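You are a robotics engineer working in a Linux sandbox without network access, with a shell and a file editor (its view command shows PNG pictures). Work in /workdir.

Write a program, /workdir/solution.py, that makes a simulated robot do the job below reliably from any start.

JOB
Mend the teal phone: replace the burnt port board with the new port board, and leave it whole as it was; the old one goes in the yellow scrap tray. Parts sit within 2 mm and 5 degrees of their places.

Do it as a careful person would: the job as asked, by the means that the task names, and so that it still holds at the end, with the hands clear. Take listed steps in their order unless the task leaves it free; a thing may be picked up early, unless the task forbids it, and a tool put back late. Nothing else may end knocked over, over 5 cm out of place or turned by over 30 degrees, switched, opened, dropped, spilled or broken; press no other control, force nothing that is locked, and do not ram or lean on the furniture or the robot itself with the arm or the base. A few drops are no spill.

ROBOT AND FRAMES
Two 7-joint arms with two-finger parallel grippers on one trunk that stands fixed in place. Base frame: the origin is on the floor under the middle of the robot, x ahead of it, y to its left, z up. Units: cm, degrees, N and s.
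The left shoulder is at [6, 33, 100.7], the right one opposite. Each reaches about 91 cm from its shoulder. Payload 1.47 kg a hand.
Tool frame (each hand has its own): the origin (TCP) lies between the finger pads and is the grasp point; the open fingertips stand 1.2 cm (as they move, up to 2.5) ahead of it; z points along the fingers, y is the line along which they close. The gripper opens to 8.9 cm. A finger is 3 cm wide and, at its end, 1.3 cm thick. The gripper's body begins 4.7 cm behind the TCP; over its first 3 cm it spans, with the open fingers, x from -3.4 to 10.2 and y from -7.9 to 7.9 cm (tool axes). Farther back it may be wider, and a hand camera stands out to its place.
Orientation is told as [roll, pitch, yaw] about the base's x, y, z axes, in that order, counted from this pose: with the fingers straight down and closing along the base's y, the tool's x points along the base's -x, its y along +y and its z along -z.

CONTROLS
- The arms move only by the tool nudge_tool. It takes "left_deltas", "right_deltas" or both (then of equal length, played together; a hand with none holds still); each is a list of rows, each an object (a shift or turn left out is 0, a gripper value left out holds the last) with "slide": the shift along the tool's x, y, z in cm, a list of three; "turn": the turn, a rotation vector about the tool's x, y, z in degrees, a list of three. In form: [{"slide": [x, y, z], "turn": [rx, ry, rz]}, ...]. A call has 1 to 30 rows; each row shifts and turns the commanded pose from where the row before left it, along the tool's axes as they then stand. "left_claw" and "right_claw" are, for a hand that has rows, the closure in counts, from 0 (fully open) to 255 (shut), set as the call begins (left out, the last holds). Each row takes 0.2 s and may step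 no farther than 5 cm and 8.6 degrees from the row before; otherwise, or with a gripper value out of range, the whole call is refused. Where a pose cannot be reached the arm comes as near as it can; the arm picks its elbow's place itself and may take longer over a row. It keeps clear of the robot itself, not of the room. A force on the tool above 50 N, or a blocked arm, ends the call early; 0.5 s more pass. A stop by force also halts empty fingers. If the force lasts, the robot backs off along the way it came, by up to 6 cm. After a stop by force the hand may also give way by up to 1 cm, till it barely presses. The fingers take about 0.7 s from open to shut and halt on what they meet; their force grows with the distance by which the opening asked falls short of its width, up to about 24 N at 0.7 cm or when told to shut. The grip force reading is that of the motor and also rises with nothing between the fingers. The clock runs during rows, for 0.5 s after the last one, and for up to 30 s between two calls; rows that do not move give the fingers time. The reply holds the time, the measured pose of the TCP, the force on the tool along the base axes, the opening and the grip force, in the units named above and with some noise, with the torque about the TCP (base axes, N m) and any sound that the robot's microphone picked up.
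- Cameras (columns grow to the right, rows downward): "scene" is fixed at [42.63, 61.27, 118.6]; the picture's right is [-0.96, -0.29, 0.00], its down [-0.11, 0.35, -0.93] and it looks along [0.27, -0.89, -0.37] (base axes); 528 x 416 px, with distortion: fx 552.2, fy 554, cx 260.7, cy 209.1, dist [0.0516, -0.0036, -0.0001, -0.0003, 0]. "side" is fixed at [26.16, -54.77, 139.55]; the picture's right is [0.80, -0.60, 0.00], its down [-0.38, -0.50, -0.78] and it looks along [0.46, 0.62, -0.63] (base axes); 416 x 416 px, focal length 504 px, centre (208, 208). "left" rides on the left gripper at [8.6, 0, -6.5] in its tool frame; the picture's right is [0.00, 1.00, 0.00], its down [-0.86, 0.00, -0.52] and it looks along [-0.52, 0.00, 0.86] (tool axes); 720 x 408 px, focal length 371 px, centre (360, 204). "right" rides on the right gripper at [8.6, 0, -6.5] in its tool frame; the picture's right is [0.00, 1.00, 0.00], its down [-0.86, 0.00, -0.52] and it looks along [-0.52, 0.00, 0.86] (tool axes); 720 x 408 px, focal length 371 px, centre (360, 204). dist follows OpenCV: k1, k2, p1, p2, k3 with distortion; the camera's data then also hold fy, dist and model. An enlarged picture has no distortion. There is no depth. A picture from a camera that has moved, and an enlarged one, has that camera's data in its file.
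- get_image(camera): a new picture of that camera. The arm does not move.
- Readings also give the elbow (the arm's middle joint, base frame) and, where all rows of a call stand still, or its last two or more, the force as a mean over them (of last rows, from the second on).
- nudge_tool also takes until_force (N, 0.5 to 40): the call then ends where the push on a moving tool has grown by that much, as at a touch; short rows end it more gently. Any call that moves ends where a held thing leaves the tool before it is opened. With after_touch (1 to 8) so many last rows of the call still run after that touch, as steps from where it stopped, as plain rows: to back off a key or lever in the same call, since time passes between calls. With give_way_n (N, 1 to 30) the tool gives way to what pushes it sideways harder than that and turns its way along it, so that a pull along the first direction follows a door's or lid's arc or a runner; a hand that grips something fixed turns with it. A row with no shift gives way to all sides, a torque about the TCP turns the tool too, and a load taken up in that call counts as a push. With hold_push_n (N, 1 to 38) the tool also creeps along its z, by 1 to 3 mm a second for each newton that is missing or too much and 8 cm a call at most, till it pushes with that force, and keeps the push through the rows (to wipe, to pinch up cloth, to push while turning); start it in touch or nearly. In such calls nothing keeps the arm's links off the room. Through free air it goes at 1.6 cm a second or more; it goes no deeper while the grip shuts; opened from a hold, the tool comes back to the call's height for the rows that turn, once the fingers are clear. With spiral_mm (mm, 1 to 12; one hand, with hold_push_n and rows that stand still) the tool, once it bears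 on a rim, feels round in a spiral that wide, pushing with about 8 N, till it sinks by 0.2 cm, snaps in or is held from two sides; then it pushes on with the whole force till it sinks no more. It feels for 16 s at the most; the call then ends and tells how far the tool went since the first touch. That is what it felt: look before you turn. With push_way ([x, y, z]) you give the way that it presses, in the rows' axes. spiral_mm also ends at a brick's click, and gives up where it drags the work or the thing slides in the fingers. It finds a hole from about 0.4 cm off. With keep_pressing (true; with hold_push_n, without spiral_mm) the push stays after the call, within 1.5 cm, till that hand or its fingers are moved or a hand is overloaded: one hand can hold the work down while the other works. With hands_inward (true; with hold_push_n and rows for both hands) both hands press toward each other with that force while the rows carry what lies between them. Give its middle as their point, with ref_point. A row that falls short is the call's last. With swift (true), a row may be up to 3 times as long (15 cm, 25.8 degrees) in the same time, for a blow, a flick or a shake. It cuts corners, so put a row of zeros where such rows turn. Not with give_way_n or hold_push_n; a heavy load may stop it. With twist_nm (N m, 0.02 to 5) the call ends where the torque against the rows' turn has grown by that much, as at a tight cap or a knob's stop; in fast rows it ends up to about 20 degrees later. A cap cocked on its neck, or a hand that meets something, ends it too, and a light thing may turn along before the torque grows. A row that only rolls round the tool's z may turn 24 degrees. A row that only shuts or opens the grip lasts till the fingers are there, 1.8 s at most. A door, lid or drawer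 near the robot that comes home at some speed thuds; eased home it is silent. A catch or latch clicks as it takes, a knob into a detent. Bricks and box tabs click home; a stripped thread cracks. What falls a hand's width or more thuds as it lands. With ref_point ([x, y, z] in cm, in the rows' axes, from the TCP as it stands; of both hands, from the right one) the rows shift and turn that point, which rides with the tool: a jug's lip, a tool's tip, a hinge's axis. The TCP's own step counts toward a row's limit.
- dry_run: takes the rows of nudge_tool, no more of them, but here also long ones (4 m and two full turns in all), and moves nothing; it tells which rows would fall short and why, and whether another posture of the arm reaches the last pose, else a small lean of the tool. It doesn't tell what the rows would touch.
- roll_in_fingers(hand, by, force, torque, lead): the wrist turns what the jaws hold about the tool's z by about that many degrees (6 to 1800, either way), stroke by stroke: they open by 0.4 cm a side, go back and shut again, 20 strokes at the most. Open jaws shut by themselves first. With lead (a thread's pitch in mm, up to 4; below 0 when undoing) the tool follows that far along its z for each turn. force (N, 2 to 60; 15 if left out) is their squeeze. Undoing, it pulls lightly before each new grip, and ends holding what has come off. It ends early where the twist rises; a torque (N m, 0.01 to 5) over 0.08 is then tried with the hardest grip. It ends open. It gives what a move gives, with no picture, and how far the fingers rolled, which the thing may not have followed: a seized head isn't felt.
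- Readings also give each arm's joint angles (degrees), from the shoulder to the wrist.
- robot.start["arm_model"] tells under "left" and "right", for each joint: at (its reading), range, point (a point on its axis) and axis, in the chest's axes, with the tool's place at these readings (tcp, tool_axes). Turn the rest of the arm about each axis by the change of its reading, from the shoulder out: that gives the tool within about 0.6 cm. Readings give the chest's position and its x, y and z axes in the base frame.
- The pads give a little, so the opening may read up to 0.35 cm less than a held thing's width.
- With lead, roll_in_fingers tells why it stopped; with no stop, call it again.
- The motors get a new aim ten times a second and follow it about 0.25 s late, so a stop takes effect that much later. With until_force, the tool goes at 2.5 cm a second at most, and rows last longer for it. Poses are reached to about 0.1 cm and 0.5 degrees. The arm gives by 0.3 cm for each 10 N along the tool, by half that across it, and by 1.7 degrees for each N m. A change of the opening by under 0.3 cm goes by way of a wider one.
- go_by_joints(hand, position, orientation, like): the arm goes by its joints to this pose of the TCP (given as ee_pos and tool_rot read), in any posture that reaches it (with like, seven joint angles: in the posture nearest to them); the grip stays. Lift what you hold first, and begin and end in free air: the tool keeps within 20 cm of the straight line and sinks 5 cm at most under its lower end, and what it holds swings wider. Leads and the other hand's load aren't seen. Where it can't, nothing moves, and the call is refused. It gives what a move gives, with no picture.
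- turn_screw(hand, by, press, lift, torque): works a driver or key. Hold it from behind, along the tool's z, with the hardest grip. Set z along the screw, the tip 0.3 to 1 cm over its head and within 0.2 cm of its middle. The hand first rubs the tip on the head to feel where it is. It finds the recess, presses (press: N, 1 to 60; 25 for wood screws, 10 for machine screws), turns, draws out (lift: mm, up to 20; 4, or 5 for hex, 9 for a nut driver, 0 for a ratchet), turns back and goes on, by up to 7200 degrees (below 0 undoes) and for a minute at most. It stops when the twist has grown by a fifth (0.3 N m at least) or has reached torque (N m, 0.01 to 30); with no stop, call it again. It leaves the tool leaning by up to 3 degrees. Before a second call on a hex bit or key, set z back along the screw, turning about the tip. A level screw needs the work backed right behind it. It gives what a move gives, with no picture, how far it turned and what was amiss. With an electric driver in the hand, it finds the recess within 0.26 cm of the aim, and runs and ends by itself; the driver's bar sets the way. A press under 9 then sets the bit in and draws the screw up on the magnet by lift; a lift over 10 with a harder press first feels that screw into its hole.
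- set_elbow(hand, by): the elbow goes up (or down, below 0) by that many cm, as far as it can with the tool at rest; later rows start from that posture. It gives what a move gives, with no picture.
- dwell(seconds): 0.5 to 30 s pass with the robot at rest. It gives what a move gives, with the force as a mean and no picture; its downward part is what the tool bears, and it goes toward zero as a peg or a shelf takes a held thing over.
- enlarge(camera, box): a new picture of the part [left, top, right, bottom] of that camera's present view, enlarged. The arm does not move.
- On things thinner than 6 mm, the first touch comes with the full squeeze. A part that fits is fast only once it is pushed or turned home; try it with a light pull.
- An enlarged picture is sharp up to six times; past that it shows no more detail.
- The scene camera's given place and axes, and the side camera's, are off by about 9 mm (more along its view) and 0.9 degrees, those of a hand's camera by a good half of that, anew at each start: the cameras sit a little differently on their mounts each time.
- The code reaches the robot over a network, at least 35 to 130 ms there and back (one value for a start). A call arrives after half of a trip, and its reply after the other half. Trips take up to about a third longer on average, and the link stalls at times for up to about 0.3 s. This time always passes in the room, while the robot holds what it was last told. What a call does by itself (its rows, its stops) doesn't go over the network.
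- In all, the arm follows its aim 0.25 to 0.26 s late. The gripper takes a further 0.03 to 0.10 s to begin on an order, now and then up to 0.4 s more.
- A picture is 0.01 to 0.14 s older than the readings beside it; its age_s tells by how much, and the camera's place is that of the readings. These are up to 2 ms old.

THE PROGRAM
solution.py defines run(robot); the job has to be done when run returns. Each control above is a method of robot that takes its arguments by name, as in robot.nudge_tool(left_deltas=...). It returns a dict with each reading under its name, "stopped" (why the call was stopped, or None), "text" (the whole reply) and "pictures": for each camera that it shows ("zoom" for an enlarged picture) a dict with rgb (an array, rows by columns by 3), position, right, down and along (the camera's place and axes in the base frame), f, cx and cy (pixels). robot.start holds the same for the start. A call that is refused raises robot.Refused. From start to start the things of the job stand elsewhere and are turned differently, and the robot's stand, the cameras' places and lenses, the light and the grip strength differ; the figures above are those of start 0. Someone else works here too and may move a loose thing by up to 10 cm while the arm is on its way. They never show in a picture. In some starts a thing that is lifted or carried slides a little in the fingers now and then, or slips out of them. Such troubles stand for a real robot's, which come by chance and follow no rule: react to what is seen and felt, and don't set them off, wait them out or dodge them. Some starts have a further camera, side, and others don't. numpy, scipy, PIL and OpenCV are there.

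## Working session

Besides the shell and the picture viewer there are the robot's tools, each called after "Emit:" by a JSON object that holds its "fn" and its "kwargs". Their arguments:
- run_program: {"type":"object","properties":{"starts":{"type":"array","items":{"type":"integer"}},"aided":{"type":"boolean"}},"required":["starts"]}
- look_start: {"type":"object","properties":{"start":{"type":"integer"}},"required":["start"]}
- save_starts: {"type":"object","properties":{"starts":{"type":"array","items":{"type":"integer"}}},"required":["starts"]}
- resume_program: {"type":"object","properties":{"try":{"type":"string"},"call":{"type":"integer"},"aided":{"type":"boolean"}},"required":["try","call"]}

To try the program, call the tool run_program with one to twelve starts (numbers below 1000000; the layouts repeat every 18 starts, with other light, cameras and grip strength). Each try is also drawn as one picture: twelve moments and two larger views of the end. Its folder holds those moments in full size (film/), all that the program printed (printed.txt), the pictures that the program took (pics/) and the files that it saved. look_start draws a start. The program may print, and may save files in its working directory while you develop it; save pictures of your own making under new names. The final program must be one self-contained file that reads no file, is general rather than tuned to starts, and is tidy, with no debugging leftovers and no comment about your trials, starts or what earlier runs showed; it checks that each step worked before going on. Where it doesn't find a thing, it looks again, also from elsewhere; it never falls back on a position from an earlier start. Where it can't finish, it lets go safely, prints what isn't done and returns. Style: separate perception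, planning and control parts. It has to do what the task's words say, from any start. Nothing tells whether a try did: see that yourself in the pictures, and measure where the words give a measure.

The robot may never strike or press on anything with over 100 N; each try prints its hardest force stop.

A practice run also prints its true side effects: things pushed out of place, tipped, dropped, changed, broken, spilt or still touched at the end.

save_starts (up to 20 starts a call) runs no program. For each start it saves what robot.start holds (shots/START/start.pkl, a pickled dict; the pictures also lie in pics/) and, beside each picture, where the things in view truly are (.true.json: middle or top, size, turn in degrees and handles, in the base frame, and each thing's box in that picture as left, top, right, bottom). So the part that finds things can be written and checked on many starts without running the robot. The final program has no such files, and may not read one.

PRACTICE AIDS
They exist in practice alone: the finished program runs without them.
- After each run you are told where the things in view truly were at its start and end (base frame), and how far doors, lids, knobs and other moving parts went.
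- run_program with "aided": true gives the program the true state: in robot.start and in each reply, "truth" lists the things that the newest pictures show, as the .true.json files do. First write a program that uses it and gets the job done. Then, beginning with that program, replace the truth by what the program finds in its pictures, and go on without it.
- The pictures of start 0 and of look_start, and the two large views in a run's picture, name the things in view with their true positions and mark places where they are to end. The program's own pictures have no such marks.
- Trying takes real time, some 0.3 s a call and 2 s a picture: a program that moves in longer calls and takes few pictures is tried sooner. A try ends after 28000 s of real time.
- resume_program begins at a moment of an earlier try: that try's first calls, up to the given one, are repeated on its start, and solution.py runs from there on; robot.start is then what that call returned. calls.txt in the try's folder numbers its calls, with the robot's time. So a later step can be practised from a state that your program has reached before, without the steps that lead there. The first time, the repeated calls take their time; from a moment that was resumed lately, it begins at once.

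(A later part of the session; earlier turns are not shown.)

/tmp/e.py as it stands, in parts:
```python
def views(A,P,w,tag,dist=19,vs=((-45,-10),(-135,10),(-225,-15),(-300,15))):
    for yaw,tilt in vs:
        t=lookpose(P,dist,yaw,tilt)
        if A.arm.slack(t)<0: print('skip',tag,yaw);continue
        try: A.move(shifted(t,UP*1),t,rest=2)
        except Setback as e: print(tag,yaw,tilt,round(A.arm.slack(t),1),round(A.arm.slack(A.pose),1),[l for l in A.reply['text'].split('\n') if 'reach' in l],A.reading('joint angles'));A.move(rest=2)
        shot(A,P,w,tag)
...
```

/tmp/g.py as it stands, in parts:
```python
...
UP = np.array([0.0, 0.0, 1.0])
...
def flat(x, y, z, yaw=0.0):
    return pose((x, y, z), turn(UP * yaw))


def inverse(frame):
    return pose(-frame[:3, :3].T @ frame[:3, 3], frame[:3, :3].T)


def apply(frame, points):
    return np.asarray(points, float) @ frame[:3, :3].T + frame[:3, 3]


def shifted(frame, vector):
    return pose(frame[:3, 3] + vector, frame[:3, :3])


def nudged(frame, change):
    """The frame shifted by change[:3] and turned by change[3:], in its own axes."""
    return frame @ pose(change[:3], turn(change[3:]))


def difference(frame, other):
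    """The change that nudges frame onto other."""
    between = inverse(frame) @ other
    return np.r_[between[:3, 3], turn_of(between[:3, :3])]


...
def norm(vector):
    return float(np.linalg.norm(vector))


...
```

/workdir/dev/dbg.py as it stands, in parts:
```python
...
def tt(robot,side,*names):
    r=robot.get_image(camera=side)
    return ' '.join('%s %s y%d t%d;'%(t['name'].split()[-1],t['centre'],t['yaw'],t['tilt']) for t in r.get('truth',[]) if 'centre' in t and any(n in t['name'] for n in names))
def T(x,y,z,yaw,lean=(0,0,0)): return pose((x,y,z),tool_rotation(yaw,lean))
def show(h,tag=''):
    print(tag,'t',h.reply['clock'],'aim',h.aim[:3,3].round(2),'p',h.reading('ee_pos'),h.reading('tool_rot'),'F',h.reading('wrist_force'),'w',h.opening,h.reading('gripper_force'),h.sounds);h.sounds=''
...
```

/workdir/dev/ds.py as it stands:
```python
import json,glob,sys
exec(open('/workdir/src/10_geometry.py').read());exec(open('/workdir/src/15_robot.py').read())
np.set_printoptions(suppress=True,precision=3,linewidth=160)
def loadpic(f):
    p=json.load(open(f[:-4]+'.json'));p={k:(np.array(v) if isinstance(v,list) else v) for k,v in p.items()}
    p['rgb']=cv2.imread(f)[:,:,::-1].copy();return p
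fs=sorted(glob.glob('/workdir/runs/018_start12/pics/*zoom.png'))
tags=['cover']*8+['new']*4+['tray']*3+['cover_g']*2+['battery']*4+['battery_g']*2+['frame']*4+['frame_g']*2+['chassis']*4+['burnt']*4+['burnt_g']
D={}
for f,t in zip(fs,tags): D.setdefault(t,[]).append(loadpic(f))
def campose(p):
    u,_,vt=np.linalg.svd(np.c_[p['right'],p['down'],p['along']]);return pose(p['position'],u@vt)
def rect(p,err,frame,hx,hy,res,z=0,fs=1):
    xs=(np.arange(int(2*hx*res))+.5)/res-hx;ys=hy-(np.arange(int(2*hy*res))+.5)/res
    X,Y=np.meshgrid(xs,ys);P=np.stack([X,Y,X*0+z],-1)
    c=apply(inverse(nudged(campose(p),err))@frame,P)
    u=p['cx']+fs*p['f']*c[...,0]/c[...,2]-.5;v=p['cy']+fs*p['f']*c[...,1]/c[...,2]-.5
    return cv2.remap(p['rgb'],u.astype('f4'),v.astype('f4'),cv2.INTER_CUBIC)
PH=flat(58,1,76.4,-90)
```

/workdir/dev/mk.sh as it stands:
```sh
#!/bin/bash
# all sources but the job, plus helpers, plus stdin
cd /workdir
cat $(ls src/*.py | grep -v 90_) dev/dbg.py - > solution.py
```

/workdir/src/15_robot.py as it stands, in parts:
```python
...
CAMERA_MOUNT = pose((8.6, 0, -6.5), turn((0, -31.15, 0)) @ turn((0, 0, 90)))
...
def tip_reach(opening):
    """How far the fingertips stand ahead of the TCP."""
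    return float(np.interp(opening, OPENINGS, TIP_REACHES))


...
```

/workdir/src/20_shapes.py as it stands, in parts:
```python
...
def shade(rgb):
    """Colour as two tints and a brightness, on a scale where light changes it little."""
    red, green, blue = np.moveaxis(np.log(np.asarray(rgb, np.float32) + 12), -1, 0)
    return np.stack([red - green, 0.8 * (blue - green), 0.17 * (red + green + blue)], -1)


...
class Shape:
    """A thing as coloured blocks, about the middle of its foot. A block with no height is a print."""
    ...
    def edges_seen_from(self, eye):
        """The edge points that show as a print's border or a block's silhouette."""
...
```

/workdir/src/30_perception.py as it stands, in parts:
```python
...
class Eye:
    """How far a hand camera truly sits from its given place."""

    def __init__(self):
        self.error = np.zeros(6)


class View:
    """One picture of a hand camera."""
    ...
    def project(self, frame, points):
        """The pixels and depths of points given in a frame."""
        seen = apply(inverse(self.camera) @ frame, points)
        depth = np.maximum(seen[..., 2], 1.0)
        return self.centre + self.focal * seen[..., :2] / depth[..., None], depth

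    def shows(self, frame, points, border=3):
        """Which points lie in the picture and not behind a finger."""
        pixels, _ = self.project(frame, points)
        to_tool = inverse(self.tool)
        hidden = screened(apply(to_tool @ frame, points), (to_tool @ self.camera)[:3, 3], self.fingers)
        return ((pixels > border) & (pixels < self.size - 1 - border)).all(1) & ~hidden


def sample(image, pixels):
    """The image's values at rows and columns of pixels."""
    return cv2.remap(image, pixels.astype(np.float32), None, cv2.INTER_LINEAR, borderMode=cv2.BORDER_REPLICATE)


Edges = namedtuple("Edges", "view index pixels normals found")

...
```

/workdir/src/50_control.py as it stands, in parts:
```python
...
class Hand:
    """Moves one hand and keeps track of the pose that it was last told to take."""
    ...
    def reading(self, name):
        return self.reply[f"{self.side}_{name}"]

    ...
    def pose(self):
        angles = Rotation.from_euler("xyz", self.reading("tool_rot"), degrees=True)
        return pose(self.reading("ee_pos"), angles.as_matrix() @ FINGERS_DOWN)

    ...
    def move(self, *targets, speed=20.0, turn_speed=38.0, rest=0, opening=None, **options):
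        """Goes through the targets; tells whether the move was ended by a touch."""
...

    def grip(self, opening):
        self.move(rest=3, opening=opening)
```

View /workdir/pics/a.png

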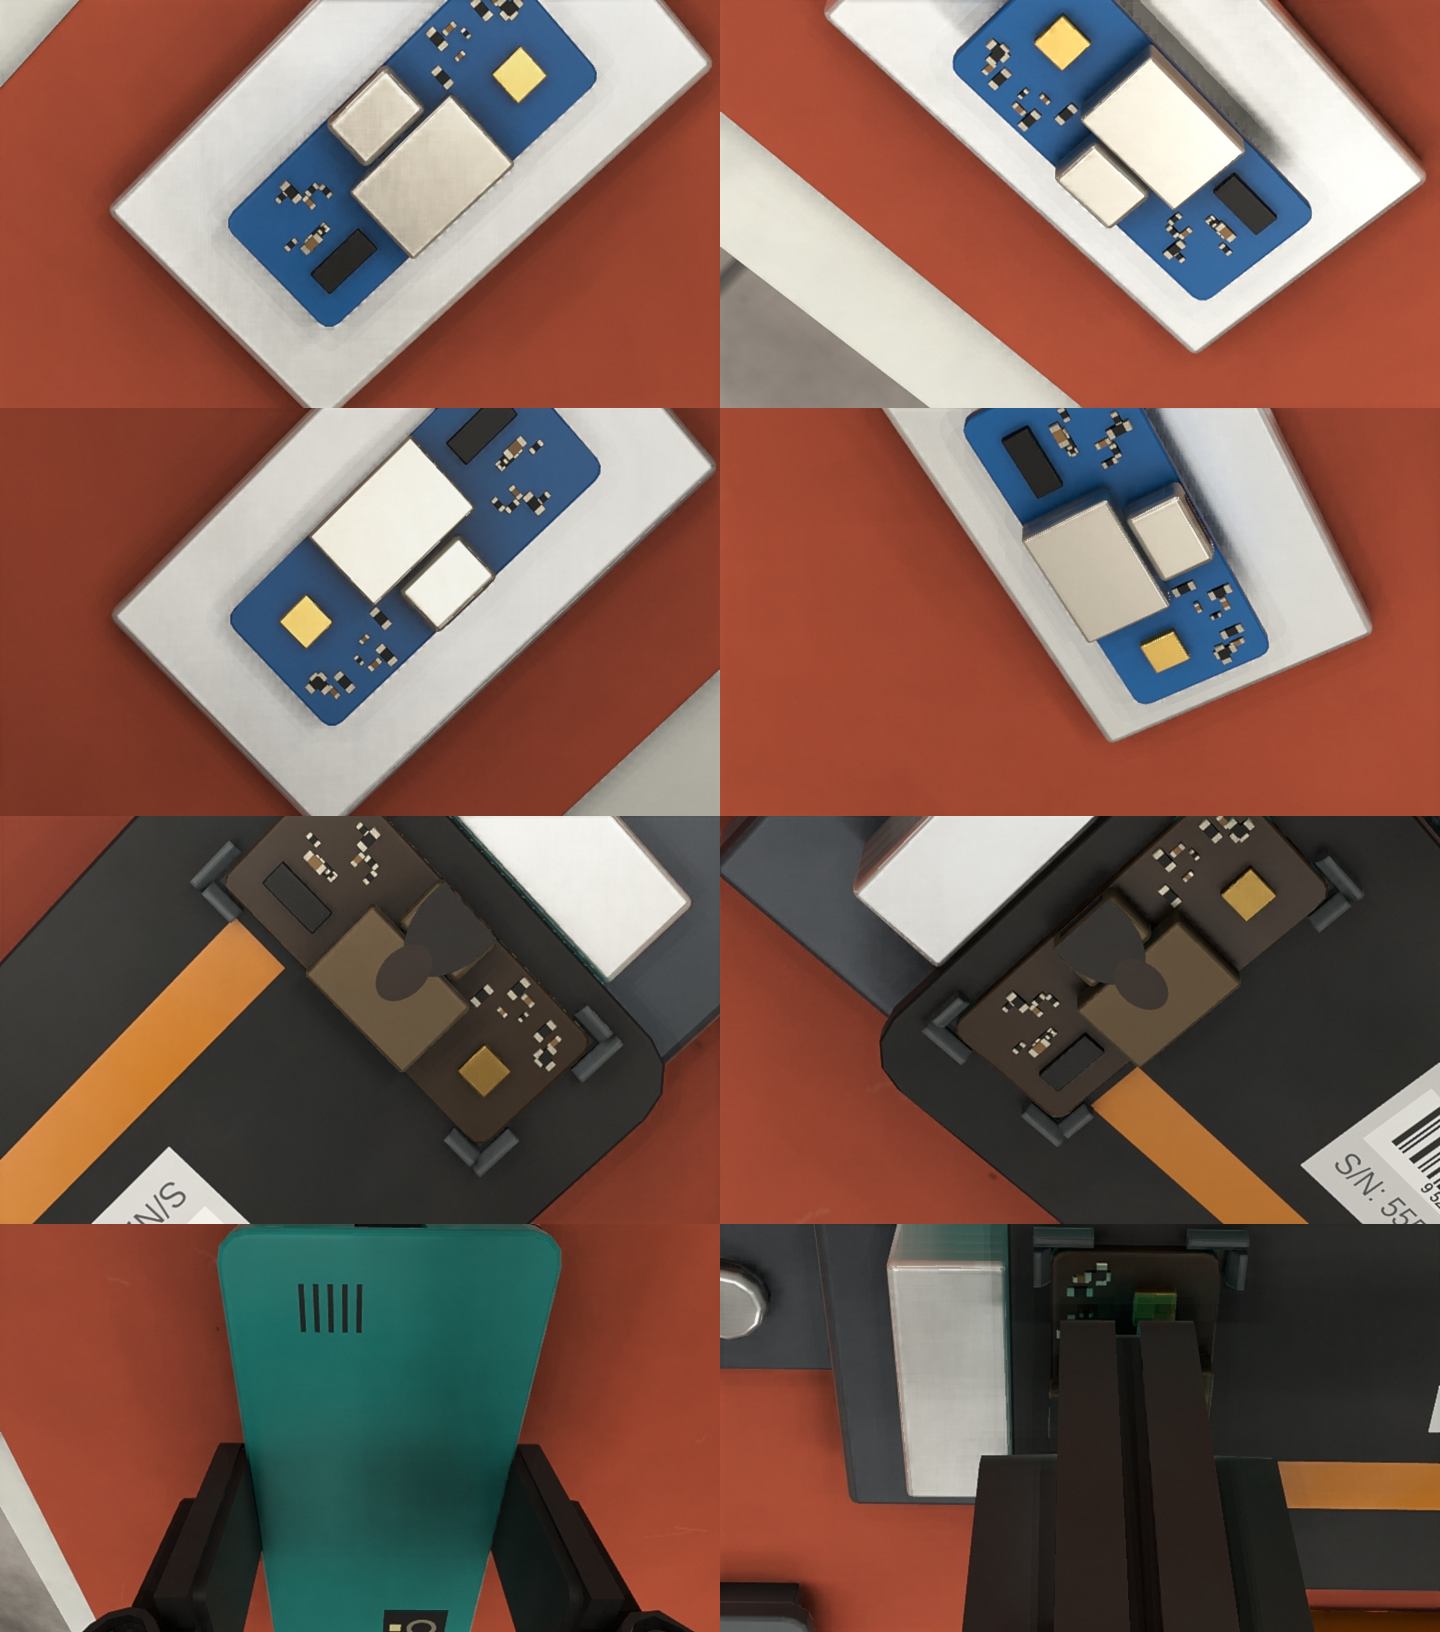

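```bash
cd /workdir; python3 - <<'E'
s=open('src/30_perception.py').read()
i=s.index('Edges = namedtuple')
s=s[:i]+'''Edges = namedtuple("Edges", "view index planes found")


def find_edges(view, shape, place, span):
    """Looks for each of the shape's edge points up to span (cm) to either side of where it is expected.

    An edge that is found gives a plane through the camera, in which that point has to lie.
    """
    index = shape.edges_seen_from((inverse(place) @ view.camera)[:3, 3])
    index = index[view.shows(place, shape.points[index], border=8)]
    if not len(index):
        return Edges(view, index, np.zeros((0, 3)), np.zeros(0, bool))
    points, outward = shape.points[index], shape.outward[index]
    pixels, depth = view.project(place, points)
    along = view.project(place, points + 0.1 * np.cross(UP, outward))[0] - pixels
    normals = along[:, ::-1] * (1, -1) / (np.linalg.norm(along, axis=1, keepdims=True) + 1e-9)
    inward = np.where(shape.printed[index], 0, shape.face[index])[:, None] * UP + outward
    normals *= -np.sign(((view.project(place, points - 0.1 * inward)[0] - pixels) * normals).sum(1))[:, None]
    reach = max(3.0, span * view.focal / depth.mean())
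    offsets = np.arange(-math.ceil(reach) - 5, math.ceil(reach) + 6)
    profile = sample(view.rgb, pixels[:, None] + offsets[:, None] * normals[:, None])
    shades = shade(profile)
    unlike = np.linalg.norm(shades - shape.shades[index][:, None], axis=2)
    inner, outer = unlike[:, 2:-8], unlike[:, 8:-2]
    step = np.linalg.norm(shades[:, 7:-3] - shades[:, 3:-7], axis=2)
    score = step * np.exp(-(inner / 0.55) ** 2) * np.clip((outer - inner) / 0.15 + 0.3, 0, 1)
    best = np.argmax(score * np.exp(-0.5 * (offsets[5:-5] / reach) ** 2), axis=1)
    rows = np.arange(len(index))
    window = best[:, None] + np.arange(2, 9)
    slope = np.linalg.norm(np.diff(profile[rows[:, None], window], axis=1), axis=2) ** 2 + 1e-6
    shift = (slope * (offsets[window[:, :-1]] + 0.5)).sum(1) / slope.sum(1)
    planes = np.c_[normals, -(((pixels - view.centre) * normals).sum(1) + shift) / view.focal]
    return Edges(view, index, planes, score[rows, best] > 0.06)


def edge_gaps(edges, shape, place):
    """How far each edge point is from its plane, and how that changes as the place or the camera is nudged."""
    to_camera = inverse(edges.view.camera) @ place
    points = shape.points[edges.index]
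    seen, planes = apply(to_camera, points), edges.planes @ to_camera[:3, :3]
    slopes = np.c_[planes, np.radians(np.cross(points, planes)),
                   -edges.planes, -np.radians(np.cross(seen, edges.planes))]
    return (seen * edges.planes).sum(1), slopes


Fit = namedtuple("Fit", "place quality")
FREE = (3, 3, 3, 30, 30, 30)
LYING = (3, 3, 0.02, 0.2, 0.2, 30)


def fit(shape, guess, views, spans, leeway=FREE, calibrate=False):
    """Moves the shape till its edges lie where the views show them; the quality is the share that then do.

    leeway tells how far it may be from the guess, in its own axes. With calibrate the camera moves too.
    """
    place, eye, quality = guess, views[0].eye, 0.0
    firmness = 1 / np.r_[leeway, eye.LEEWAY if calibrate else np.full(6, 1e-6)] ** 2
    for span in spans:
        sets = [find_edges(view, shape, place, span) for view in views]
        found = np.concatenate([edges.found for edges in sets])
        if found.sum() < 8:
            return Fit(place, 0.0)
        for scale in (span / 2, span / 3, span / 4):
            gaps, slopes = map(np.concatenate, zip(*(edge_gaps(edges, shape, place) for edges in sets)))
            weighted = slopes.T * found / (scale ** 2 + gaps ** 2) ** 2 * scale ** 2
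            offset = np.r_[difference(guess, place), eye.error * calibrate]
            change = -np.linalg.solve(weighted @ slopes + np.diag(firmness), weighted @ gaps + firmness * offset)
            place = nudged(place, change[:6])
            eye.error = eye.error + change[6:] * calibrate
        quality = float(np.mean(found & (np.abs(gaps) < span / 2)))
    return Fit(place, quality)


'''
s=s.replace('''    """How far a hand camera truly sits from its given place."""

''','''    """How far a hand camera truly sits from its given place."""

    LEEWAY = (0.5,) * 6

''')
open('src/30_perception.py','w').write(s)
E
cat > src/25_parts.py <<'E'
def mark(x, y, z, colour, corner=0.0):
    return Block(x, y, (z, z), colour, corner)


TEAL, BLACK, CREAM, STEEL = (45, 145, 135), (42, 42, 40), (225, 215, 180), (205, 200, 185)
GREY, ORANGE, COPPER, GOLD = (92, 95, 93), (218, 145, 48), (228, 155, 85), (225, 190, 80)
BLUE, YELLOW, WHITE = (40, 90, 150), (205, 158, 25), (215, 212, 208)

COVER = Shape("cover", [
    Block((-6.2, 6.2), (-2.9, 2.9), (0, 0.8), TEAL, 0.7),
    mark((3.97, 5.47), (0.33, 2.12), 0.8, BLACK)])
BATTERY = Shape("battery", [
    Block((-2.95, 2.95), (-2.2, 2.2), (0, 0.5), BLACK),
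    mark((-2.0, 2.75), (-2.2, 2.2), 0.5, ORANGE),
    mark((-2.95, -2.0), (-2.2, 2.2), 0.5, CREAM)])
FRAME = Shape("frame", [
    Block((-6.0, -3.5), (-2.6, 2.6), (0, 0.6), GREY, 0.5),
    Block((2.6, 5.9), (-2.6, 2.6), (0, 0.6), GREY, 0.5),
    Block((-3.5, 2.6), (-2.2, 2.2), (0, 0.1), GREY, 1.2),
    mark((-5.48, -4.08), (-1.92, -0.12), 0.6, CREAM),
    mark((-5.33, -4.23), (-1.77, -0.27), 0.6, BLACK),
    mark((3.78, 5.5), (-2.0, 0.2), 0.6, COPPER)])


def board(name, base, metal, pad):
    return Shape(name, [
        Block((-0.8, 0.8), (-1.9, 1.9), (0, 0.1), base, 0.2),
        Block((-0.2, 0.8), (-0.7, 0.7), (0.1, 0.45), metal),
        Block((-0.8, -0.25), (-0.4, 0.4), (0.1, 0.4), metal),
        Block((0.0, 0.42), (1.1, 1.5), (0.1, 0.2), pad),
        Block((0.22, 0.52), (-1.63, -0.95), (0.1, 0.2), BLACK)])


NEW_BOARD = board("new board", BLUE, STEEL, GOLD)
BURNT_BOARD = board("burnt board", (62, 48, 40), (95, 80, 58), (150, 115, 45))
CHASSIS = Shape("phone", [
    Block((-6.2, 6.2), (-2.9, 2.9), (-0.3, -0.05), BLACK, 0.7),
    mark((-1.9, 2.18), (-0.42, 2.0), -0.05, WHITE),
    mark((-4.1, 3.2), (-1.58, -0.86), -0.05, (215, 135, 50))])
REST = Shape("board rest", [Block((-2.9, 2.9), (-1.7, 1.7), (1.0, 1.2), WHITE)])
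TRAY = Shape("tray", [Block((-5, 5), (-4, 4), (0, 1.8), YELLOW, 0.8)])


E
cd dev; cat > geo.py <<'E'
from ds import *
for f in ('20_shapes','25_parts','30_perception'): exec(open(f'/workdir/src/{f}.py').read())
eye=Eye();eye.error=np.load('/workdir/dev/err12.npy')
def V(tag,op=8.9): return [View(p,eye,op) for p in D[tag]]
def draw(v,shape,place,span=.1):
    e=find_edges(v,shape,place,span);im=np.ascontiguousarray(v.rgb.astype('u1'))
    px=v.project(place,shape.points[e.index])[0];g=edge_gaps(e,shape,place)[0]
    for p,f,d in zip(px,e.found,g): cv2.circle(im,(int(p[0]*16),int(p[1]*16)),24,(0,255,0) if f and abs(d)<.03 else ((255,255,0) if f else (255,0,255)),-1,cv2.LINE_AA,4)
    return im
def save(ims,cols,name='a'):
    ims=list(ims)+[ims[0]*0]*(-len(ims)%cols)
    cv2.imwrite(f'/workdir/pics/{name}.png',np.vstack([np.hstack(ims[i:i+cols]) for i in range(0,len(ims),cols)])[:,:,::-1])
def dims(shape,pairs,span=.15):
    "refit each block's faces; pairs = (view, place)"
    rows=[]
    for v,place in pairs:
        e=find_edges(v,shape,place,span);g,J=edge_gaps(e,shape,place)
        rows+=[(i,gg,j[:3]) for i,gg,j,f in zip(e.index,g,J,e.found) if f]
    out=[]
    for b,B in enumerate(shape.blocks):
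        A=[];y=[]
        for i,g,j in rows:
            if shape.owner[i]!=b: continue
            a=np.zeros(6);o=shape.outward[i];ax=int(abs(o[1])>.5);a[2*ax+int(o[ax]>0)]=j[ax];a[4+int(shape.face[i]>0)]=j[2];A.append(a);y.append(-g)
        if not A: out.append(B);continue
        A=np.array(A);y=np.array(y);x=np.zeros(6)
        for s in (.1,.05,.03,.02,.02):
            w=s*s/(s*s+(A@x-y)**2)**2;x=np.linalg.solve(A.T*w@A+np.eye(6)/.05**2,A.T*w@y)
        n=np.array(B[:3]).ravel()+x
        print('  ',b,n.round(3),'d',x.round(2),'n',(A!=0).sum(0),'res %.3f'%np.median(abs(A@x-y)))
E
cat > t1.py <<'E'
from geo import *
import time
for e0 in (0,):
    eye.error=np.zeros(6);t=time.time()
    f=fit(Shape('c',COVER.blocks[:1]),nudged(PH,[.5,-.4,.5,0,0,4]),V('cover'),(1.5,1,.5,.25,.12,.08),calibrate=True)
    print(eye.error,difference(PH,f.place),f.quality,time.time()-t)
eye.error=np.load('err12.npy')
for tag,S,pl in (('cover',COVER,PH),('battery',BATTERY,nudged(PH,[-.4,0,.1,0,0,0])),('frame',FRAME,PH),('chassis',CHASSIS,PH),('new',NEW_BOARD,flat(50.4,-12.7,75.4,-1)),('burnt',BURNT_BOARD,nudged(PH,[-5,0,-.05,0,0,0])),('new',REST,flat(50.4,-12.7,74.2,-91)),('tray',TRAY,flat(64.1,-18,74.2,-8))):
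    vs=V(tag);f=fit(S,pl,vs,(.3,.15,.08));print(S.name,difference(pl,f.place),'q %.2f'%f.quality)
    dims(S,[(v,pl) for v in vs])
E
python3 t1.py
```

```text
[-0.484  0.434  0.765 -0.247 -0.074  0.014] [-0.051 -0.009  0.071  0.373  0.014 -0.291] 0.882907133243607 0.3669424057006836
cover [-0.03  -0.006  0.015  0.231 -0.014  0.012] q 0.78
   0 [-6.222  6.145 -2.905  2.891  0.007  0.821] d [-0.02 -0.05 -0.   -0.01  0.01  0.02] n [ 92  84 283 282 158 583] res 0.010
   1 [3.966 5.468 0.307 2.104 0.8   0.867] d [-0.   -0.   -0.02 -0.02  0.    0.07] n [ 40  37  32  29   0 138] res 0.012
battery [-0.029 -0.01   0.104  0.101 -0.113 -0.025] q 0.52
   0 [-3.027  2.981 -2.225  2.229 -0.014  0.623] d [-0.08  0.03 -0.02  0.03 -0.01  0.12] n [25 72 21 29 62 85] res 0.063
   1 [-2.009  2.755 -2.222  2.206  0.5    0.537] d [-0.01  0.   -0.02  0.01  0.    0.04] n [ 72  72  80  80   0 304] res 0.008
   2 [-2.99  -2.021 -2.202  2.181  0.5    0.602] d [-0.04 -0.02 -0.   -0.02  0.    0.1 ] n [ 72  72  12  12   0 168] res 0.011
frame [-0.004 -0.011  0.02  -0.333  0.009 -0.01 ] q 0.68
   0 [-6.018 -3.53  -2.635  2.598  0.01   0.598] d [-0.02 -0.03 -0.03 -0.    0.01 -0.  ] n [43 14 15 15 12 75] res 0.008
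   1 [ 2.596  5.916 -2.632  2.607  0.002  0.582] d [-0.    0.02 -0.03  0.01  0.   -0.02] n [14 36 26 26 12 90] res 0.009
   2 [-3.5    2.6   -2.365  2.338  0.012  0.101] d [ 0.    0.   -0.17  0.14  0.01  0.  ] n [ 0  0 48 48 24 72] res 0.004
   3 [-5.477 -4.07  -1.932 -0.117  0.6    0.626] d [ 0.    0.01 -0.01  0.    0.    0.03] n [17 20 13 16  0 66] res 0.007
   4 [-5.321 -4.227 -1.77  -0.277  0.6    0.626] d [ 0.01  0.   -0.   -0.01  0.    0.03] n [14 16 10 12  0 52] res 0.008
   5 [ 3.762  5.5   -2.021  0.2    0.6    0.63 ] d [-0.02  0.   -0.02 -0.    0.    0.03] n [28 21 16 20  0 85] res 0.009
phone [-0.028 -0.009  0.047  0.273  0.29   0.098] q 0.87
   0 [-6.278  6.168 -2.942  2.905 -0.27  -0.036] d [-0.08 -0.03 -0.04  0.    0.03  0.01] n [ 44  37 134 132  65 282] res 0.008
   1 [-1.901  2.16  -0.428  2.015 -0.05  -0.023] d [-0.   -0.02 -0.01  0.01  0.    0.03] n [ 28  28  52  52   0 160] res 0.012
   2 [-4.114  3.204 -1.583 -0.858 -0.05  -0.048] d [-0.01  0.   -0.    0.    0.    0.  ] n [  8   8  96  96   0 208] res 0.003
new board [ 0.026  0.013  0.029  1.136 -1.157  0.178] q 0.62
   0 [-0.769  0.831 -1.903  1.904  0.006  0.13 ] d [ 0.03  0.03 -0.    0.    0.01  0.03] n [ 70  50  22  27  48 121] res 0.011
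   1 [-0.144  0.774 -0.661  0.699  0.153  0.484] d [ 0.06 -0.03  0.04 -0.    0.05  0.03] n [29 36 24 24 38 75] res 0.018
   2 [-0.743 -0.224 -0.388  0.403  0.118  0.425] d [0.06 0.03 0.01 0.   0.02 0.03] n [16 12 12 12 21 31] res 0.020
   3 [0.047 0.422 1.103 1.506 0.142 0.221] d [0.05 0.   0.   0.01 0.04 0.02] n [ 8  8  8  8 14 18] res 0.025
   4 [ 0.244  0.53  -1.611 -0.942  0.102  0.198] d [ 0.02  0.01  0.02  0.01  0.   -0.  ] n [16 14  6  8 22 22] res 0.004
burnt board [ 0.005 -0.033  0.135 -0.338  1.43   0.574] q 0.52
   0 [-0.763  0.832 -1.922  1.884  0.073  0.137] d [ 0.04  0.03 -0.02 -0.02  0.07  0.04] n [ 89  74  31  26  80 140] res 0.023
   1 [-0.182  0.803 -0.682  0.656  0.196  0.473] d [ 0.02  0.    0.02 -0.04  0.1   0.02] n [20 36 23 24 33 70] res 0.015
   2 [-0.782 -0.249 -0.388  0.398  0.11   0.401] d [ 0.02  0.    0.01 -0.    0.01  0.  ] n [14  1  8 12 20 15] res 0.047
   3 [-0.018  0.422  1.116  1.483  0.136  0.236] d [-0.02  0.    0.02 -0.02  0.04  0.04] n [ 8  7  8  7 14 16] res 0.020
   4 [ 0.233  0.535 -1.623 -0.956  0.131  0.208] d [ 0.01  0.01  0.01 -0.01  0.03  0.01] n [16 16  7  7 23 23] res 0.034
board rest [-0.009  0.052 -0.844  1.744  0.318  0.168] q 0.92
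   0 [-2.849  2.888 -1.679  1.65   0.997  1.182] d [ 0.05 -0.01  0.02 -0.05 -0.   -0.02] n [15  2 50 48 42 73] res 0.093
tray [-0.033  0.071 -0.012 -0.186 -0.395  0.037] q 0.75
   0 [-5.058  4.998 -3.957  4.093  0.013  1.736] d [-0.06 -0.    0.04  0.09  0.01 -0.06] n [ 56  59  83  73  66 205] res 0.006
```

```bash
cd /workdir; python3 - <<'E'
s=open('src/50_control.py').read()
s=s.replace('''    def grip(self, opening):''','''    def trust_reading(self, share):
        """In free air, moves the tracked aim toward where the hand is measured to be."""
        self.aim = nudged(self.aim, share * difference(self.aim, self.pose))

    def ease_to(self, target, heights=(1.0, 0.6, 0.3, 0.0)):
        """Sinks to the target in stages, each of which makes up for what the one before missed."""
        for height in heights:
            stage = shifted(target, UP * height)
            self.move(stage, speed=float(np.clip(2.5 * norm(stage[:3, 3] - self.aim[:3, 3]), 1, 8)), rest=1)
            self.trust_reading(0.6)

    def grip(self, opening):''')
open('src/50_control.py','w').write(s)
E
tail -8 runs/018_start12/calls.txt | cut -c1-200
dev/mk.sh <<'E'
def run(robot):
    A=Hand(robot,'right');show(A)
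    A.move(T(58,6,80.5,-180),opening=1.85,rest=3);show(A)
    for dy in (0,.08,-.08,.16,-.16,.3,-.3,.6):
        A.ease_to(T(58,6+dy,79.25,-180),(1,.5,.2,0));p0=A.pose[:3,3].copy()
        A.move(T(58,6+dy,78.5,-180),speed=.3,until_force=2)
        print(dy,p0,A.reading('ee_pos'),A.reading('tool_rot'),'tip %.2f'%(A.pose[2,3]-tip_reach(A.opening)),A.reading('wrist_force'),A.opening)
        r=robot.get_image(camera='right');p=r['pictures']['right']
        g=pose(p['position'],np.c_[p['right'],p['down'],p['along']]);A.reply=r
        print('   mount',difference(A.pose@CAMERA_MOUNT,g).round(2),p['age_s'] if 'age_s' in p else '')
    print(tt(robot,'right','burnt'))
E
```

```text
99 190.8 s enlarge
100 194.3 s nudge_tool
101 194.3 s enlarge
102 198.2 s nudge_tool
103 200.0 s nudge_tool
104 201.3 s nudge_tool
105 201.4 s enlarge
106 202.6 s nudge_tool
```

Emit:
{"fn": "resume_program", "kwargs": {"try": "018_start12", "call": 103, "aided": true}}

```text
start 12: the program crashed; ended at 209 s after 7 calls; force stops 0; side effects: none; picture: runs/020_start12/film.png
truly, at the start (base frame, cm): new port board middle [50.4, -12.7, 75.6], turned -1.0 degrees; teal back cover middle [58.0, 1.0, 76.8], turned -90.0 degrees; scrap top [64.1, -18.0, 74.6], turned -8.0 degrees; board rest middle [50.4, -12.7, 74.8], turned -91.0 degrees; orange phone middle [54.0, -41.0, 74.6], turned -86.0 degrees; yellow scrap tray middle [64.1, -18.0, 75.1], turned -8.0 degrees; new phone screen middle [69.0, -42.0, 75.6], turned 90.0 degrees; screen rest middle [69.0, -42.0, 74.8], turned -90.0 degrees
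truly, at the end (base frame, cm): new port board middle [50.4, -12.7, 75.6], turned -1.0 degrees; grey speaker frame middle [49.9, 16.3, 74.5], turned -90.0 degrees; orange phone battery middle [49.9, 1.0, 74.5], turned -90.0 degrees; teal back cover middle [66.9, 1.2, 74.6], turned -90.0 degrees; burnt port board middle [58.0, 6.0, 76.6], turned -90.0 degrees; scrap top [64.1, -18.0, 74.6], turned -8.0 degrees; board rest middle [50.4, -12.7, 74.8], turned -91.0 degrees; yellow scrap tray middle [64.1, -18.0, 75.1], turned -8.0 degrees; phone leaflet middle [89.3, 4.0, 87.3], turned -90.0 degrees
 t 200.1 aim [57.95  6.06 78.97] p [57.95, 6.06, 78.97] [-0.2, -0.2, -179.6] F [0.6, -0.2, 0.4] w 2.8 0.0 
 t 201.5 aim [58.   6.  80.5] p [57.92, 6.04, 80.66] [0.0, 0.3, 179.9] F [-0.7, 1.3, 0.3] w 1.87 0.0 
0 [58.03  5.98 79.28] [57.98, 5.95, 78.88] [0.5, 0.0, 179.9] tip 76.37 [-0.1, -0.3, 0.5] 1.87
Traceback (most recent call last):
  File "solution.py", line 493, in run
    print('   mount',difference(A.pose@CAMERA_MOUNT,g).round(2),p['age_s'] if 'age_s' in p else '')
                                ^^^^^^
  File "solution.py", line 395, in pose
    angles = Rotation.from_euler("xyz", self.reading("tool_rot"), degrees=True)
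                                        ~~~~~~~~~~~~^^^^^^^^^^^^
  File "solution.py", line 391, in reading
    return self.reply[f"{self.side}_{name}"]
           ~~~~~~~~~~^^^^^^^^^^^^^^^^^^^^^^^
KeyError: 'right_tool_rot'
```

```bash
cd /workdir; sed -i 's/;A.reply=r$//' solution.py
```

```text
(no output)
```

Emit:
{"fn": "resume_program", "kwargs": {"try": "018_start12", "call": 103, "aided": true}}

```text
start 12: the program ran to its end; ended at 255 s after 50 calls; force stops 0; side effects: pc burnt is still touched; picture: runs/021_start12/film.png
truly, at the start (base frame, cm): new port board middle [50.4, -12.7, 75.6], turned -1.0 degrees; teal back cover middle [58.0, 1.0, 76.8], turned -90.0 degrees; scrap top [64.1, -18.0, 74.6], turned -8.0 degrees; board rest middle [50.4, -12.7, 74.8], turned -91.0 degrees; orange phone middle [54.0, -41.0, 74.6], turned -86.0 degrees; yellow scrap tray middle [64.1, -18.0, 75.1], turned -8.0 degrees; new phone screen middle [69.0, -42.0, 75.6], turned 90.0 degrees; screen rest middle [69.0, -42.0, 74.8], turned -90.0 degrees
truly, at the end (base frame, cm): new port board middle [50.4, -12.7, 75.6], turned -1.0 degrees; grey speaker frame middle [49.9, 16.3, 74.5], turned -90.0 degrees; orange phone battery middle [49.9, 1.0, 74.5], turned -90.0 degrees; teal back cover middle [66.9, 1.2, 74.6], turned -90.0 degrees; burnt port board middle [58.0, 6.0, 76.6], turned -90.0 degrees; scrap top [64.1, -18.0, 74.6], turned -8.0 degrees; board rest middle [50.4, -12.7, 74.8], turned -91.0 degrees; yellow scrap tray middle [64.1, -18.0, 75.1], turned -8.0 degrees; phone leaflet middle [89.3, 4.0, 87.3], turned -90.0 degrees
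 t 200.1 aim [57.95  6.06 78.97] p [57.95, 6.06, 78.97] [-0.2, -0.2, -179.6] F [0.6, -0.2, 0.4] w 2.8 0.0 
 t 201.5 aim [58.   6.  80.5] p [57.92, 6.04, 80.66] [0.0, 0.3, 179.9] F [-0.7, 1.3, 0.3] w 1.87 0.0 
0 [58.02  5.98 79.32] [57.98, 5.98, 78.85] [0.5, 0.0, 179.9] tip 76.34 [-1.1, 0.4, -0.5] 1.87
   mount [-0.03  0.08 -0.06  0.11 -0.03 -0.02] 0.119
0.08 [58.03  6.04 79.23] [58.02, 6.15, 78.88] [0.1, 0.3, 179.9] tip 76.37 [-0.2, -0.2, 1.0] 1.87
   mount [-0.04  0.04 -0.03  0.04 -0.05 -0.03] 0.108
-0.08 [57.96  5.93 79.28] [58.01, 5.92, 78.9] [0.0, 0.2, -179.7] tip 76.39 [0.8, -0.7, 0.0] 1.88
   mount [-0.06  0.05 -0.01  0.07 -0.01  0.08] 0.097
0.16 [58.01  6.12 79.32] [58.06, 6.2, 79.11] [0.2, 0.0, -180.0] tip 76.60 [-0.6, 0.2, 0.7] 1.89
   mount [-0.04  0.05 -0.05  0.03  0.   -0.01] 0.109
-0.16 [58.04  5.76 79.22] [58.02, 5.78, 79.01] [0.2, 0.0, -180.0] tip 76.50 [0.5, 0.1, 0.4] 1.89
   mount [-0.07  0.03 -0.03  0.12 -0.03 -0.05] 0.107
0.3 [57.95  6.25 79.26] [57.96, 6.28, 79.26] [-0.1, 0.0, 180.0] tip 76.75 [0.5, 0.5, 0.5] 1.92
   mount [-0.03  0.02 -0.08  0.05  0.02  0.07] 0.099
-0.3 [57.98  5.69 79.27] [58.0, 5.69, 79.26] [-0.1, -0.1, 180.0] tip 76.75 [0.1, 0.5, 0.6] 1.88
   mount [-0.04  0.05 -0.04  0.12 -0.04  0.06] 0.108
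0.6 [57.95  6.61 79.31] [57.99, 6.61, 79.31] [0.0, 0.0, 180.0] tip 76.80 [0.3, -0.3, 0.4] 1.92
   mount [-0.04  0.05 -0.01  0.05 -0.08  0.02] 0.097
board [58.0, 6.0, 76.6] y-90 t0;
```

```bash
cd /workdir/dev; cat > t2.py <<'E'
from geo import *
F=nudged(PH,[-5,0,-.05,0,0,90])
def med(tag,fr,hx,hy,res,z):
    a=np.array([rect(p,eye.error,fr,hx,hy,res,z) for p in D[tag]]).astype(float);a[a.sum(-1)==0]=np.nan
    im=np.clip(np.nan_to_num(np.nanmean(a,0))*2.2,0,255).astype('u1')
    for x in np.arange(-3,3,.1):
        u=int(round((x+hx)*res));L=14 if abs(x*2-round(x*2))<.01 else 6;cv2.line(im,(u,0),(u,L),(255,255,255),1)
        v=int(round((hy-x)*res));cv2.line(im,(0,v),(L,v),(255,255,255),1)
    return im
save([med('burnt',F,2.6,1.4,135,z) for z in (0,.2,.35,.5)],2)
im=np.clip(D['burnt_g'][0]['rgb'][:130,280:560]*3.,0,255).astype('u1');im2=np.clip(D['burnt'][1]['rgb'][150:350,180:400]*2.5,0,255).astype('u1')
a=cv2.imread('../pics/a.png');b=np.zeros((390,a.shape[1],3),'u1');b[:,:840]=cv2.resize(im,None,fx=3,fy=3)[:,:,::-1];b[:,860:860+429]=cv2.resize(im2,(429,390))[:,:,::-1]
cv2.imwrite('../pics/a.png',np.vstack([a,b]))
E
python3 t2.py 2>/dev/null
```

```text
(no output)
```

View /workdir/pics/a.png

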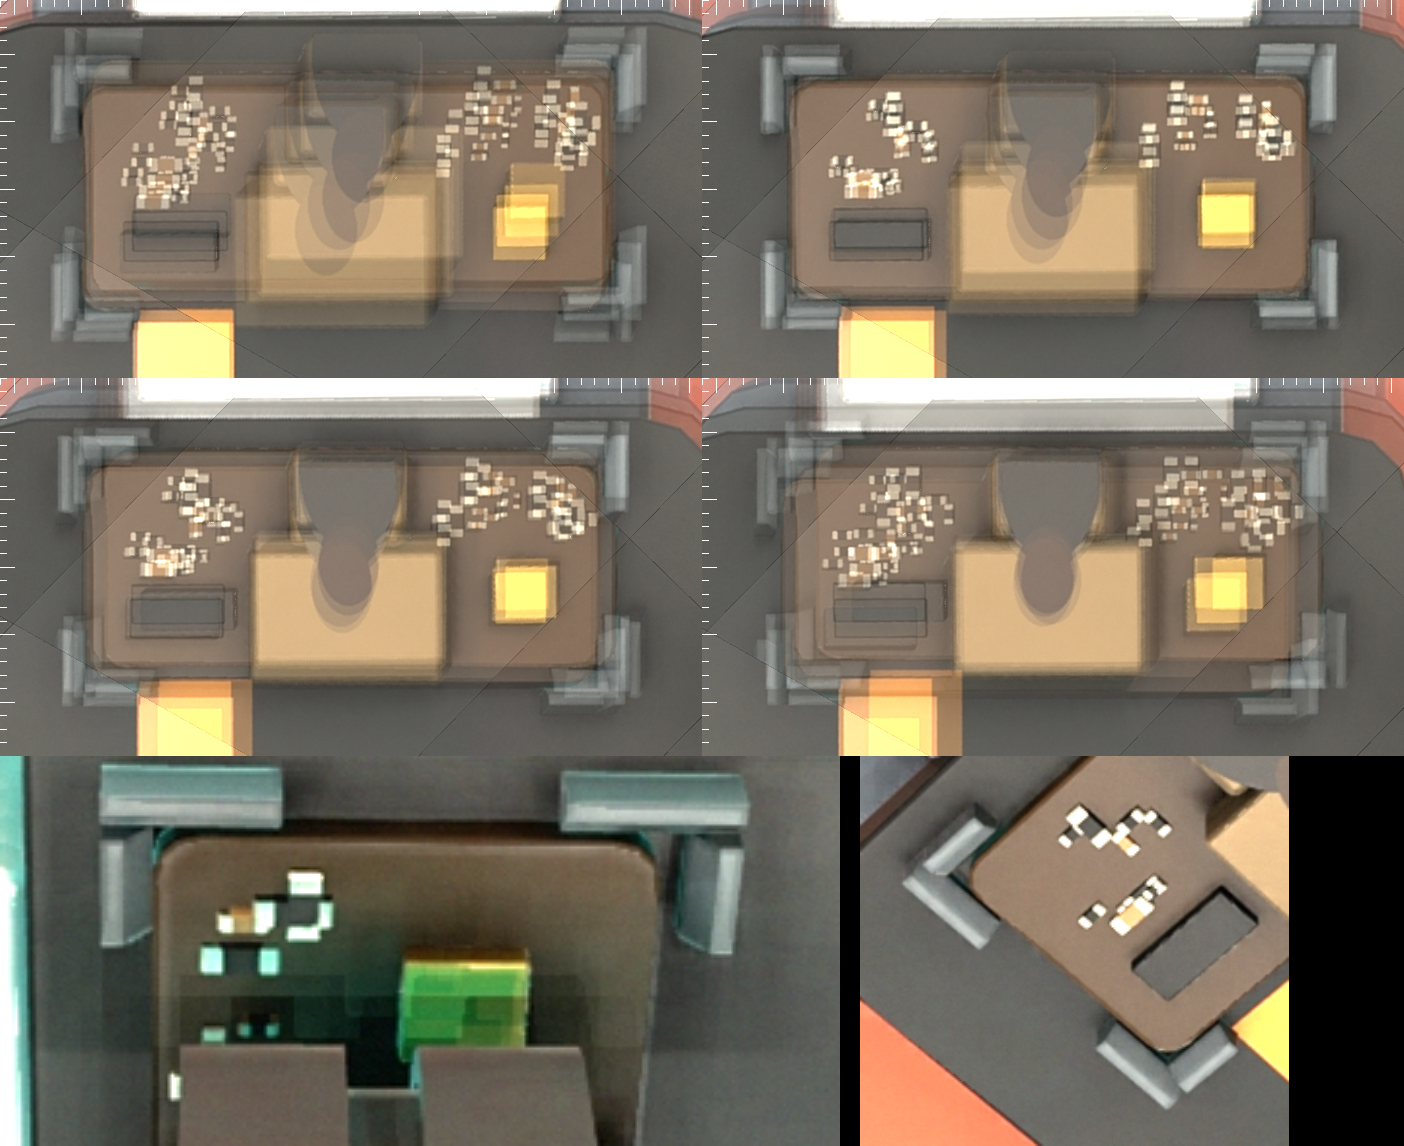

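```bash
cd /workdir; dev/mk.sh <<'E'
def run(robot):
    A=Hand(robot,'right')
    A.move(T(58,6,80.5,-180),opening=2.5,rest=3)
    for dy,op,px,py in ((0,1.25,0,0),(.07,1.25,0,0),(-.07,1.25,0,0),(0,0,0,0),(.1,0,0,0),(-.1,1.25,0,0),(0,1.25,.1,0),(0,1.25,-.1,0),(0,1.25,0,.1),(0,1.25,0,-.1),(0,1.25,.17,0),(0,1.25,0,.17)):
        A.ease_to(T(58,6+dy,78.93,-180),(1,.5,.2,0));p0=A.pose[:3,3].copy()
        A.grip(op);p1=A.pose[:3,3].copy();w=A.opening;gf=A.reading('gripper_force');F=A.reading('wrist_force')
        try:
            A.move(T(58,6+dy,79.9,-180),speed=2,rest=1);w2=A.opening
            A.ease_to(T(58+px,6+dy+py,79.3,-180),(.3,0));A.move(T(58+px,6+dy+py,78.5,-180),speed=.4,until_force=2.5);p2=A.pose[:3,3].copy();F2=A.reading('wrist_force')
            A.grip(2.5);A.move(T(58,6,80.3,-180),speed=3)
        except Setback as e: print(e);break
        print((dy,op,px,py),p0,p1,w,gf,F,w2,'|',p2,F2,A.sounds,tt(robot,'right','burnt'));A.sounds=''
E
```

```text
(no output)
```

Emit:
{"fn": "resume_program", "kwargs": {"try": "018_start12", "call": 103, "aided": true}}

```text
start 12: the program ran to its end; ended at 374 s after 145 calls; force stops 0; side effects: none; picture: runs/022_start12/film.png
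truly, at the start (base frame, cm): new port board middle [50.4, -12.7, 75.6], turned -1.0 degrees; teal back cover middle [58.0, 1.0, 76.8], turned -90.0 degrees; scrap top [64.1, -18.0, 74.6], turned -8.0 degrees; board rest middle [50.4, -12.7, 74.8], turned -91.0 degrees; orange phone middle [54.0, -41.0, 74.6], turned -86.0 degrees; yellow scrap tray middle [64.1, -18.0, 75.1], turned -8.0 degrees; new phone screen middle [69.0, -42.0, 75.6], turned 90.0 degrees; screen rest middle [69.0, -42.0, 74.8], turned -90.0 degrees
truly, at the end (base frame, cm): new port board middle [50.4, -12.7, 75.6], turned -1.0 degrees; grey speaker frame middle [49.9, 16.3, 74.5], turned -90.0 degrees; orange phone battery middle [49.9, 1.0, 74.5], turned -90.0 degrees; teal back cover middle [66.9, 1.2, 74.6], turned -90.0 degrees; burnt port board middle [58.0, 6.2, 76.7], turned -89.0 degrees; scrap top [64.1, -18.0, 74.6], turned -8.0 degrees; board rest middle [50.4, -12.7, 74.8], turned -91.0 degrees; yellow scrap tray middle [64.1, -18.0, 75.1], turned -8.0 degrees; phone leaflet middle [89.3, 4.0, 87.3], turned -90.0 degrees
(0, 1.25, 0, 0) [57.98  6.03 78.89] [57.98  6.01 78.9 ] 1.6 8.0 [-1.2, 0.4, -0.7] 1.6 | [58.01  6.   78.96] [-0.1, -0.1, -0.3]  board [58.0, 6.0, 76.6] y-90 t0;
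(0.07, 1.25, 0, 0) [58.01  6.15 78.92] [58.07  6.04 79.04] 1.58 8.7 [-1.2, -3.5, 2.0] 1.58 | [58.04  6.01 79.11] [0.1, 0.0, -0.3]  board [58.0, 6.0, 76.6] y-90 t0;
(-0.07, 1.25, 0, 0) [58.05  5.95 78.96] [58.04  5.94 78.96] 1.62 8.5 [-0.9, 0.1, 0.1] 1.62 | [58.01  6.01 78.95] [0.7, 0.4, 0.2]  board [58.0, 6.0, 76.6] y-90 t0;
(0, 0, 0, 0) [58.14  5.97 78.86] [58.02  6.03 78.94] 1.59 21.7 [-1.0, -0.7, 3.4] 1.59 | [58.01  6.01 79.04] [0.0, -0.6, 0.4]  board [58.0, 6.0, 76.6] y-91 t0;
(0.1, 0, 0, 0) [58.01  6.14 78.88] [58.02  6.02 78.91] 1.59 22.3 [-0.4, -3.1, -0.3] 1.59 | [58.01  6.13 79.07] [0.2, -0.2, 1.0]  board [58.0, 6.2, 76.7] y-90 t7;
(-0.1, 1.25, 0, 0) [58.02  5.9  78.92] [58.    5.93 78.94] 1.61 7.8 [1.5, 1.7, 1.2] 1.61 | [58.02  5.93 78.93] [0.3, 0.8, 0.4]  board [58.0, 5.9, 76.6] y-90 t0;
(0, 1.25, 0.1, 0) [57.97  6.02 79.  ] [57.97  6.   79.  ] 1.63 8.1 [-0.4, -1.1, 0.3] 1.63 | [58.07  5.99 79.1 ] [0.3, 0.7, 1.2]  board [58.0, 6.0, 76.6] y-90 t0;
(0, 1.25, -0.1, 0) [58.06  5.95 78.95] [58.04  5.97 78.97] 1.63 8.4 [0.0, -0.1, -1.2] 1.63 | [57.98  5.98 79.  ] [0.6, -0.1, -1.2]  board [58.0, 6.0, 76.6] y-90 t0;
(0, 1.25, 0, 0.1) [58.07  6.04 78.96] [58.08  6.   79.04] 1.58 7.8 [2.1, -1.4, 1.1] 1.58 | [58.    6.06 79.23] [1.3, 0.4, 0.5]  board [57.7, 6.0, 76.7] y-90 t3;
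(0, 1.25, 0, -0.1) [57.93  6.02 78.96] [57.95  6.05 79.05] 1.62 8.6 [-1.0, 0.2, 2.1] 1.62 | [58.1   5.96 79.06] [-0.3, -0.2, 0.8]  board [57.8, 5.9, 76.7] y-90 t3;
(0, 1.25, 0.17, 0) [58.02  5.99 79.02] [58.02  5.99 79.02] 1.6 8.6 [0.2, -0.1, 0.0] 1.6 | [58.13  6.01 79.05] [-0.6, 0.2, 1.2]  board [58.0, 6.0, 76.6] y-90 t0;
(0, 1.25, 0, 0.17) [57.99  5.98 79.02] [58.01  6.   79.04] 1.56 9.3 [0.0, 0.0, 2.7] 1.56 | [57.94  6.18 79.21] [0.4, -0.3, 1.2]  board [58.0, 6.2, 76.7] y-89 t7;
```

```bash
cd /workdir; dev/mk.sh <<'E'
def run(robot):
    A=Hand(robot,'right');c=np.array([58,6,82.]);b=T(*c,-180)
    A.move(b,opening=2.5,rest=3)
    f=lambda:' '.join('%3d'%round(100*v) for v in A.pose[:3,3]-A.aim[:3,3])
    def seq(tag,moves,**k):
        o=[]
        for m in moves: A.move(shifted(A.aim,np.array(m)),**k);o.append(f())
        print(tag,' |'.join(o))
    seq('still',[(0,0,0)]*8)
    seq('x+.04',[(.04,0,0)]*8);seq('x-.04',[(-.04,0,0)]*8)
    seq('y+.04',[(0,.04,0)]*8);seq('y-.04',[(0,-.04,0)]*8)
    seq('z-.2',[(0,0,-.2)]*8,speed=1);seq('z+.2',[(0,0,.2)]*8,speed=1)
    seq('z-.2 slow',[(0,0,-.2)]*8,speed=.25);seq('z+.2 rest',[(0,0,.2)]*8,speed=1,rest=6)
    seq('z+-1',[(0,0,-1),(0,0,1)]*4,speed=1);seq('z+-1 fast',[(0,0,-1),(0,0,1)]*4,speed=3,rest=1)
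    seq('still',[(0,0,0)]*8,rest=5)
E
```

```text
(no output)
```

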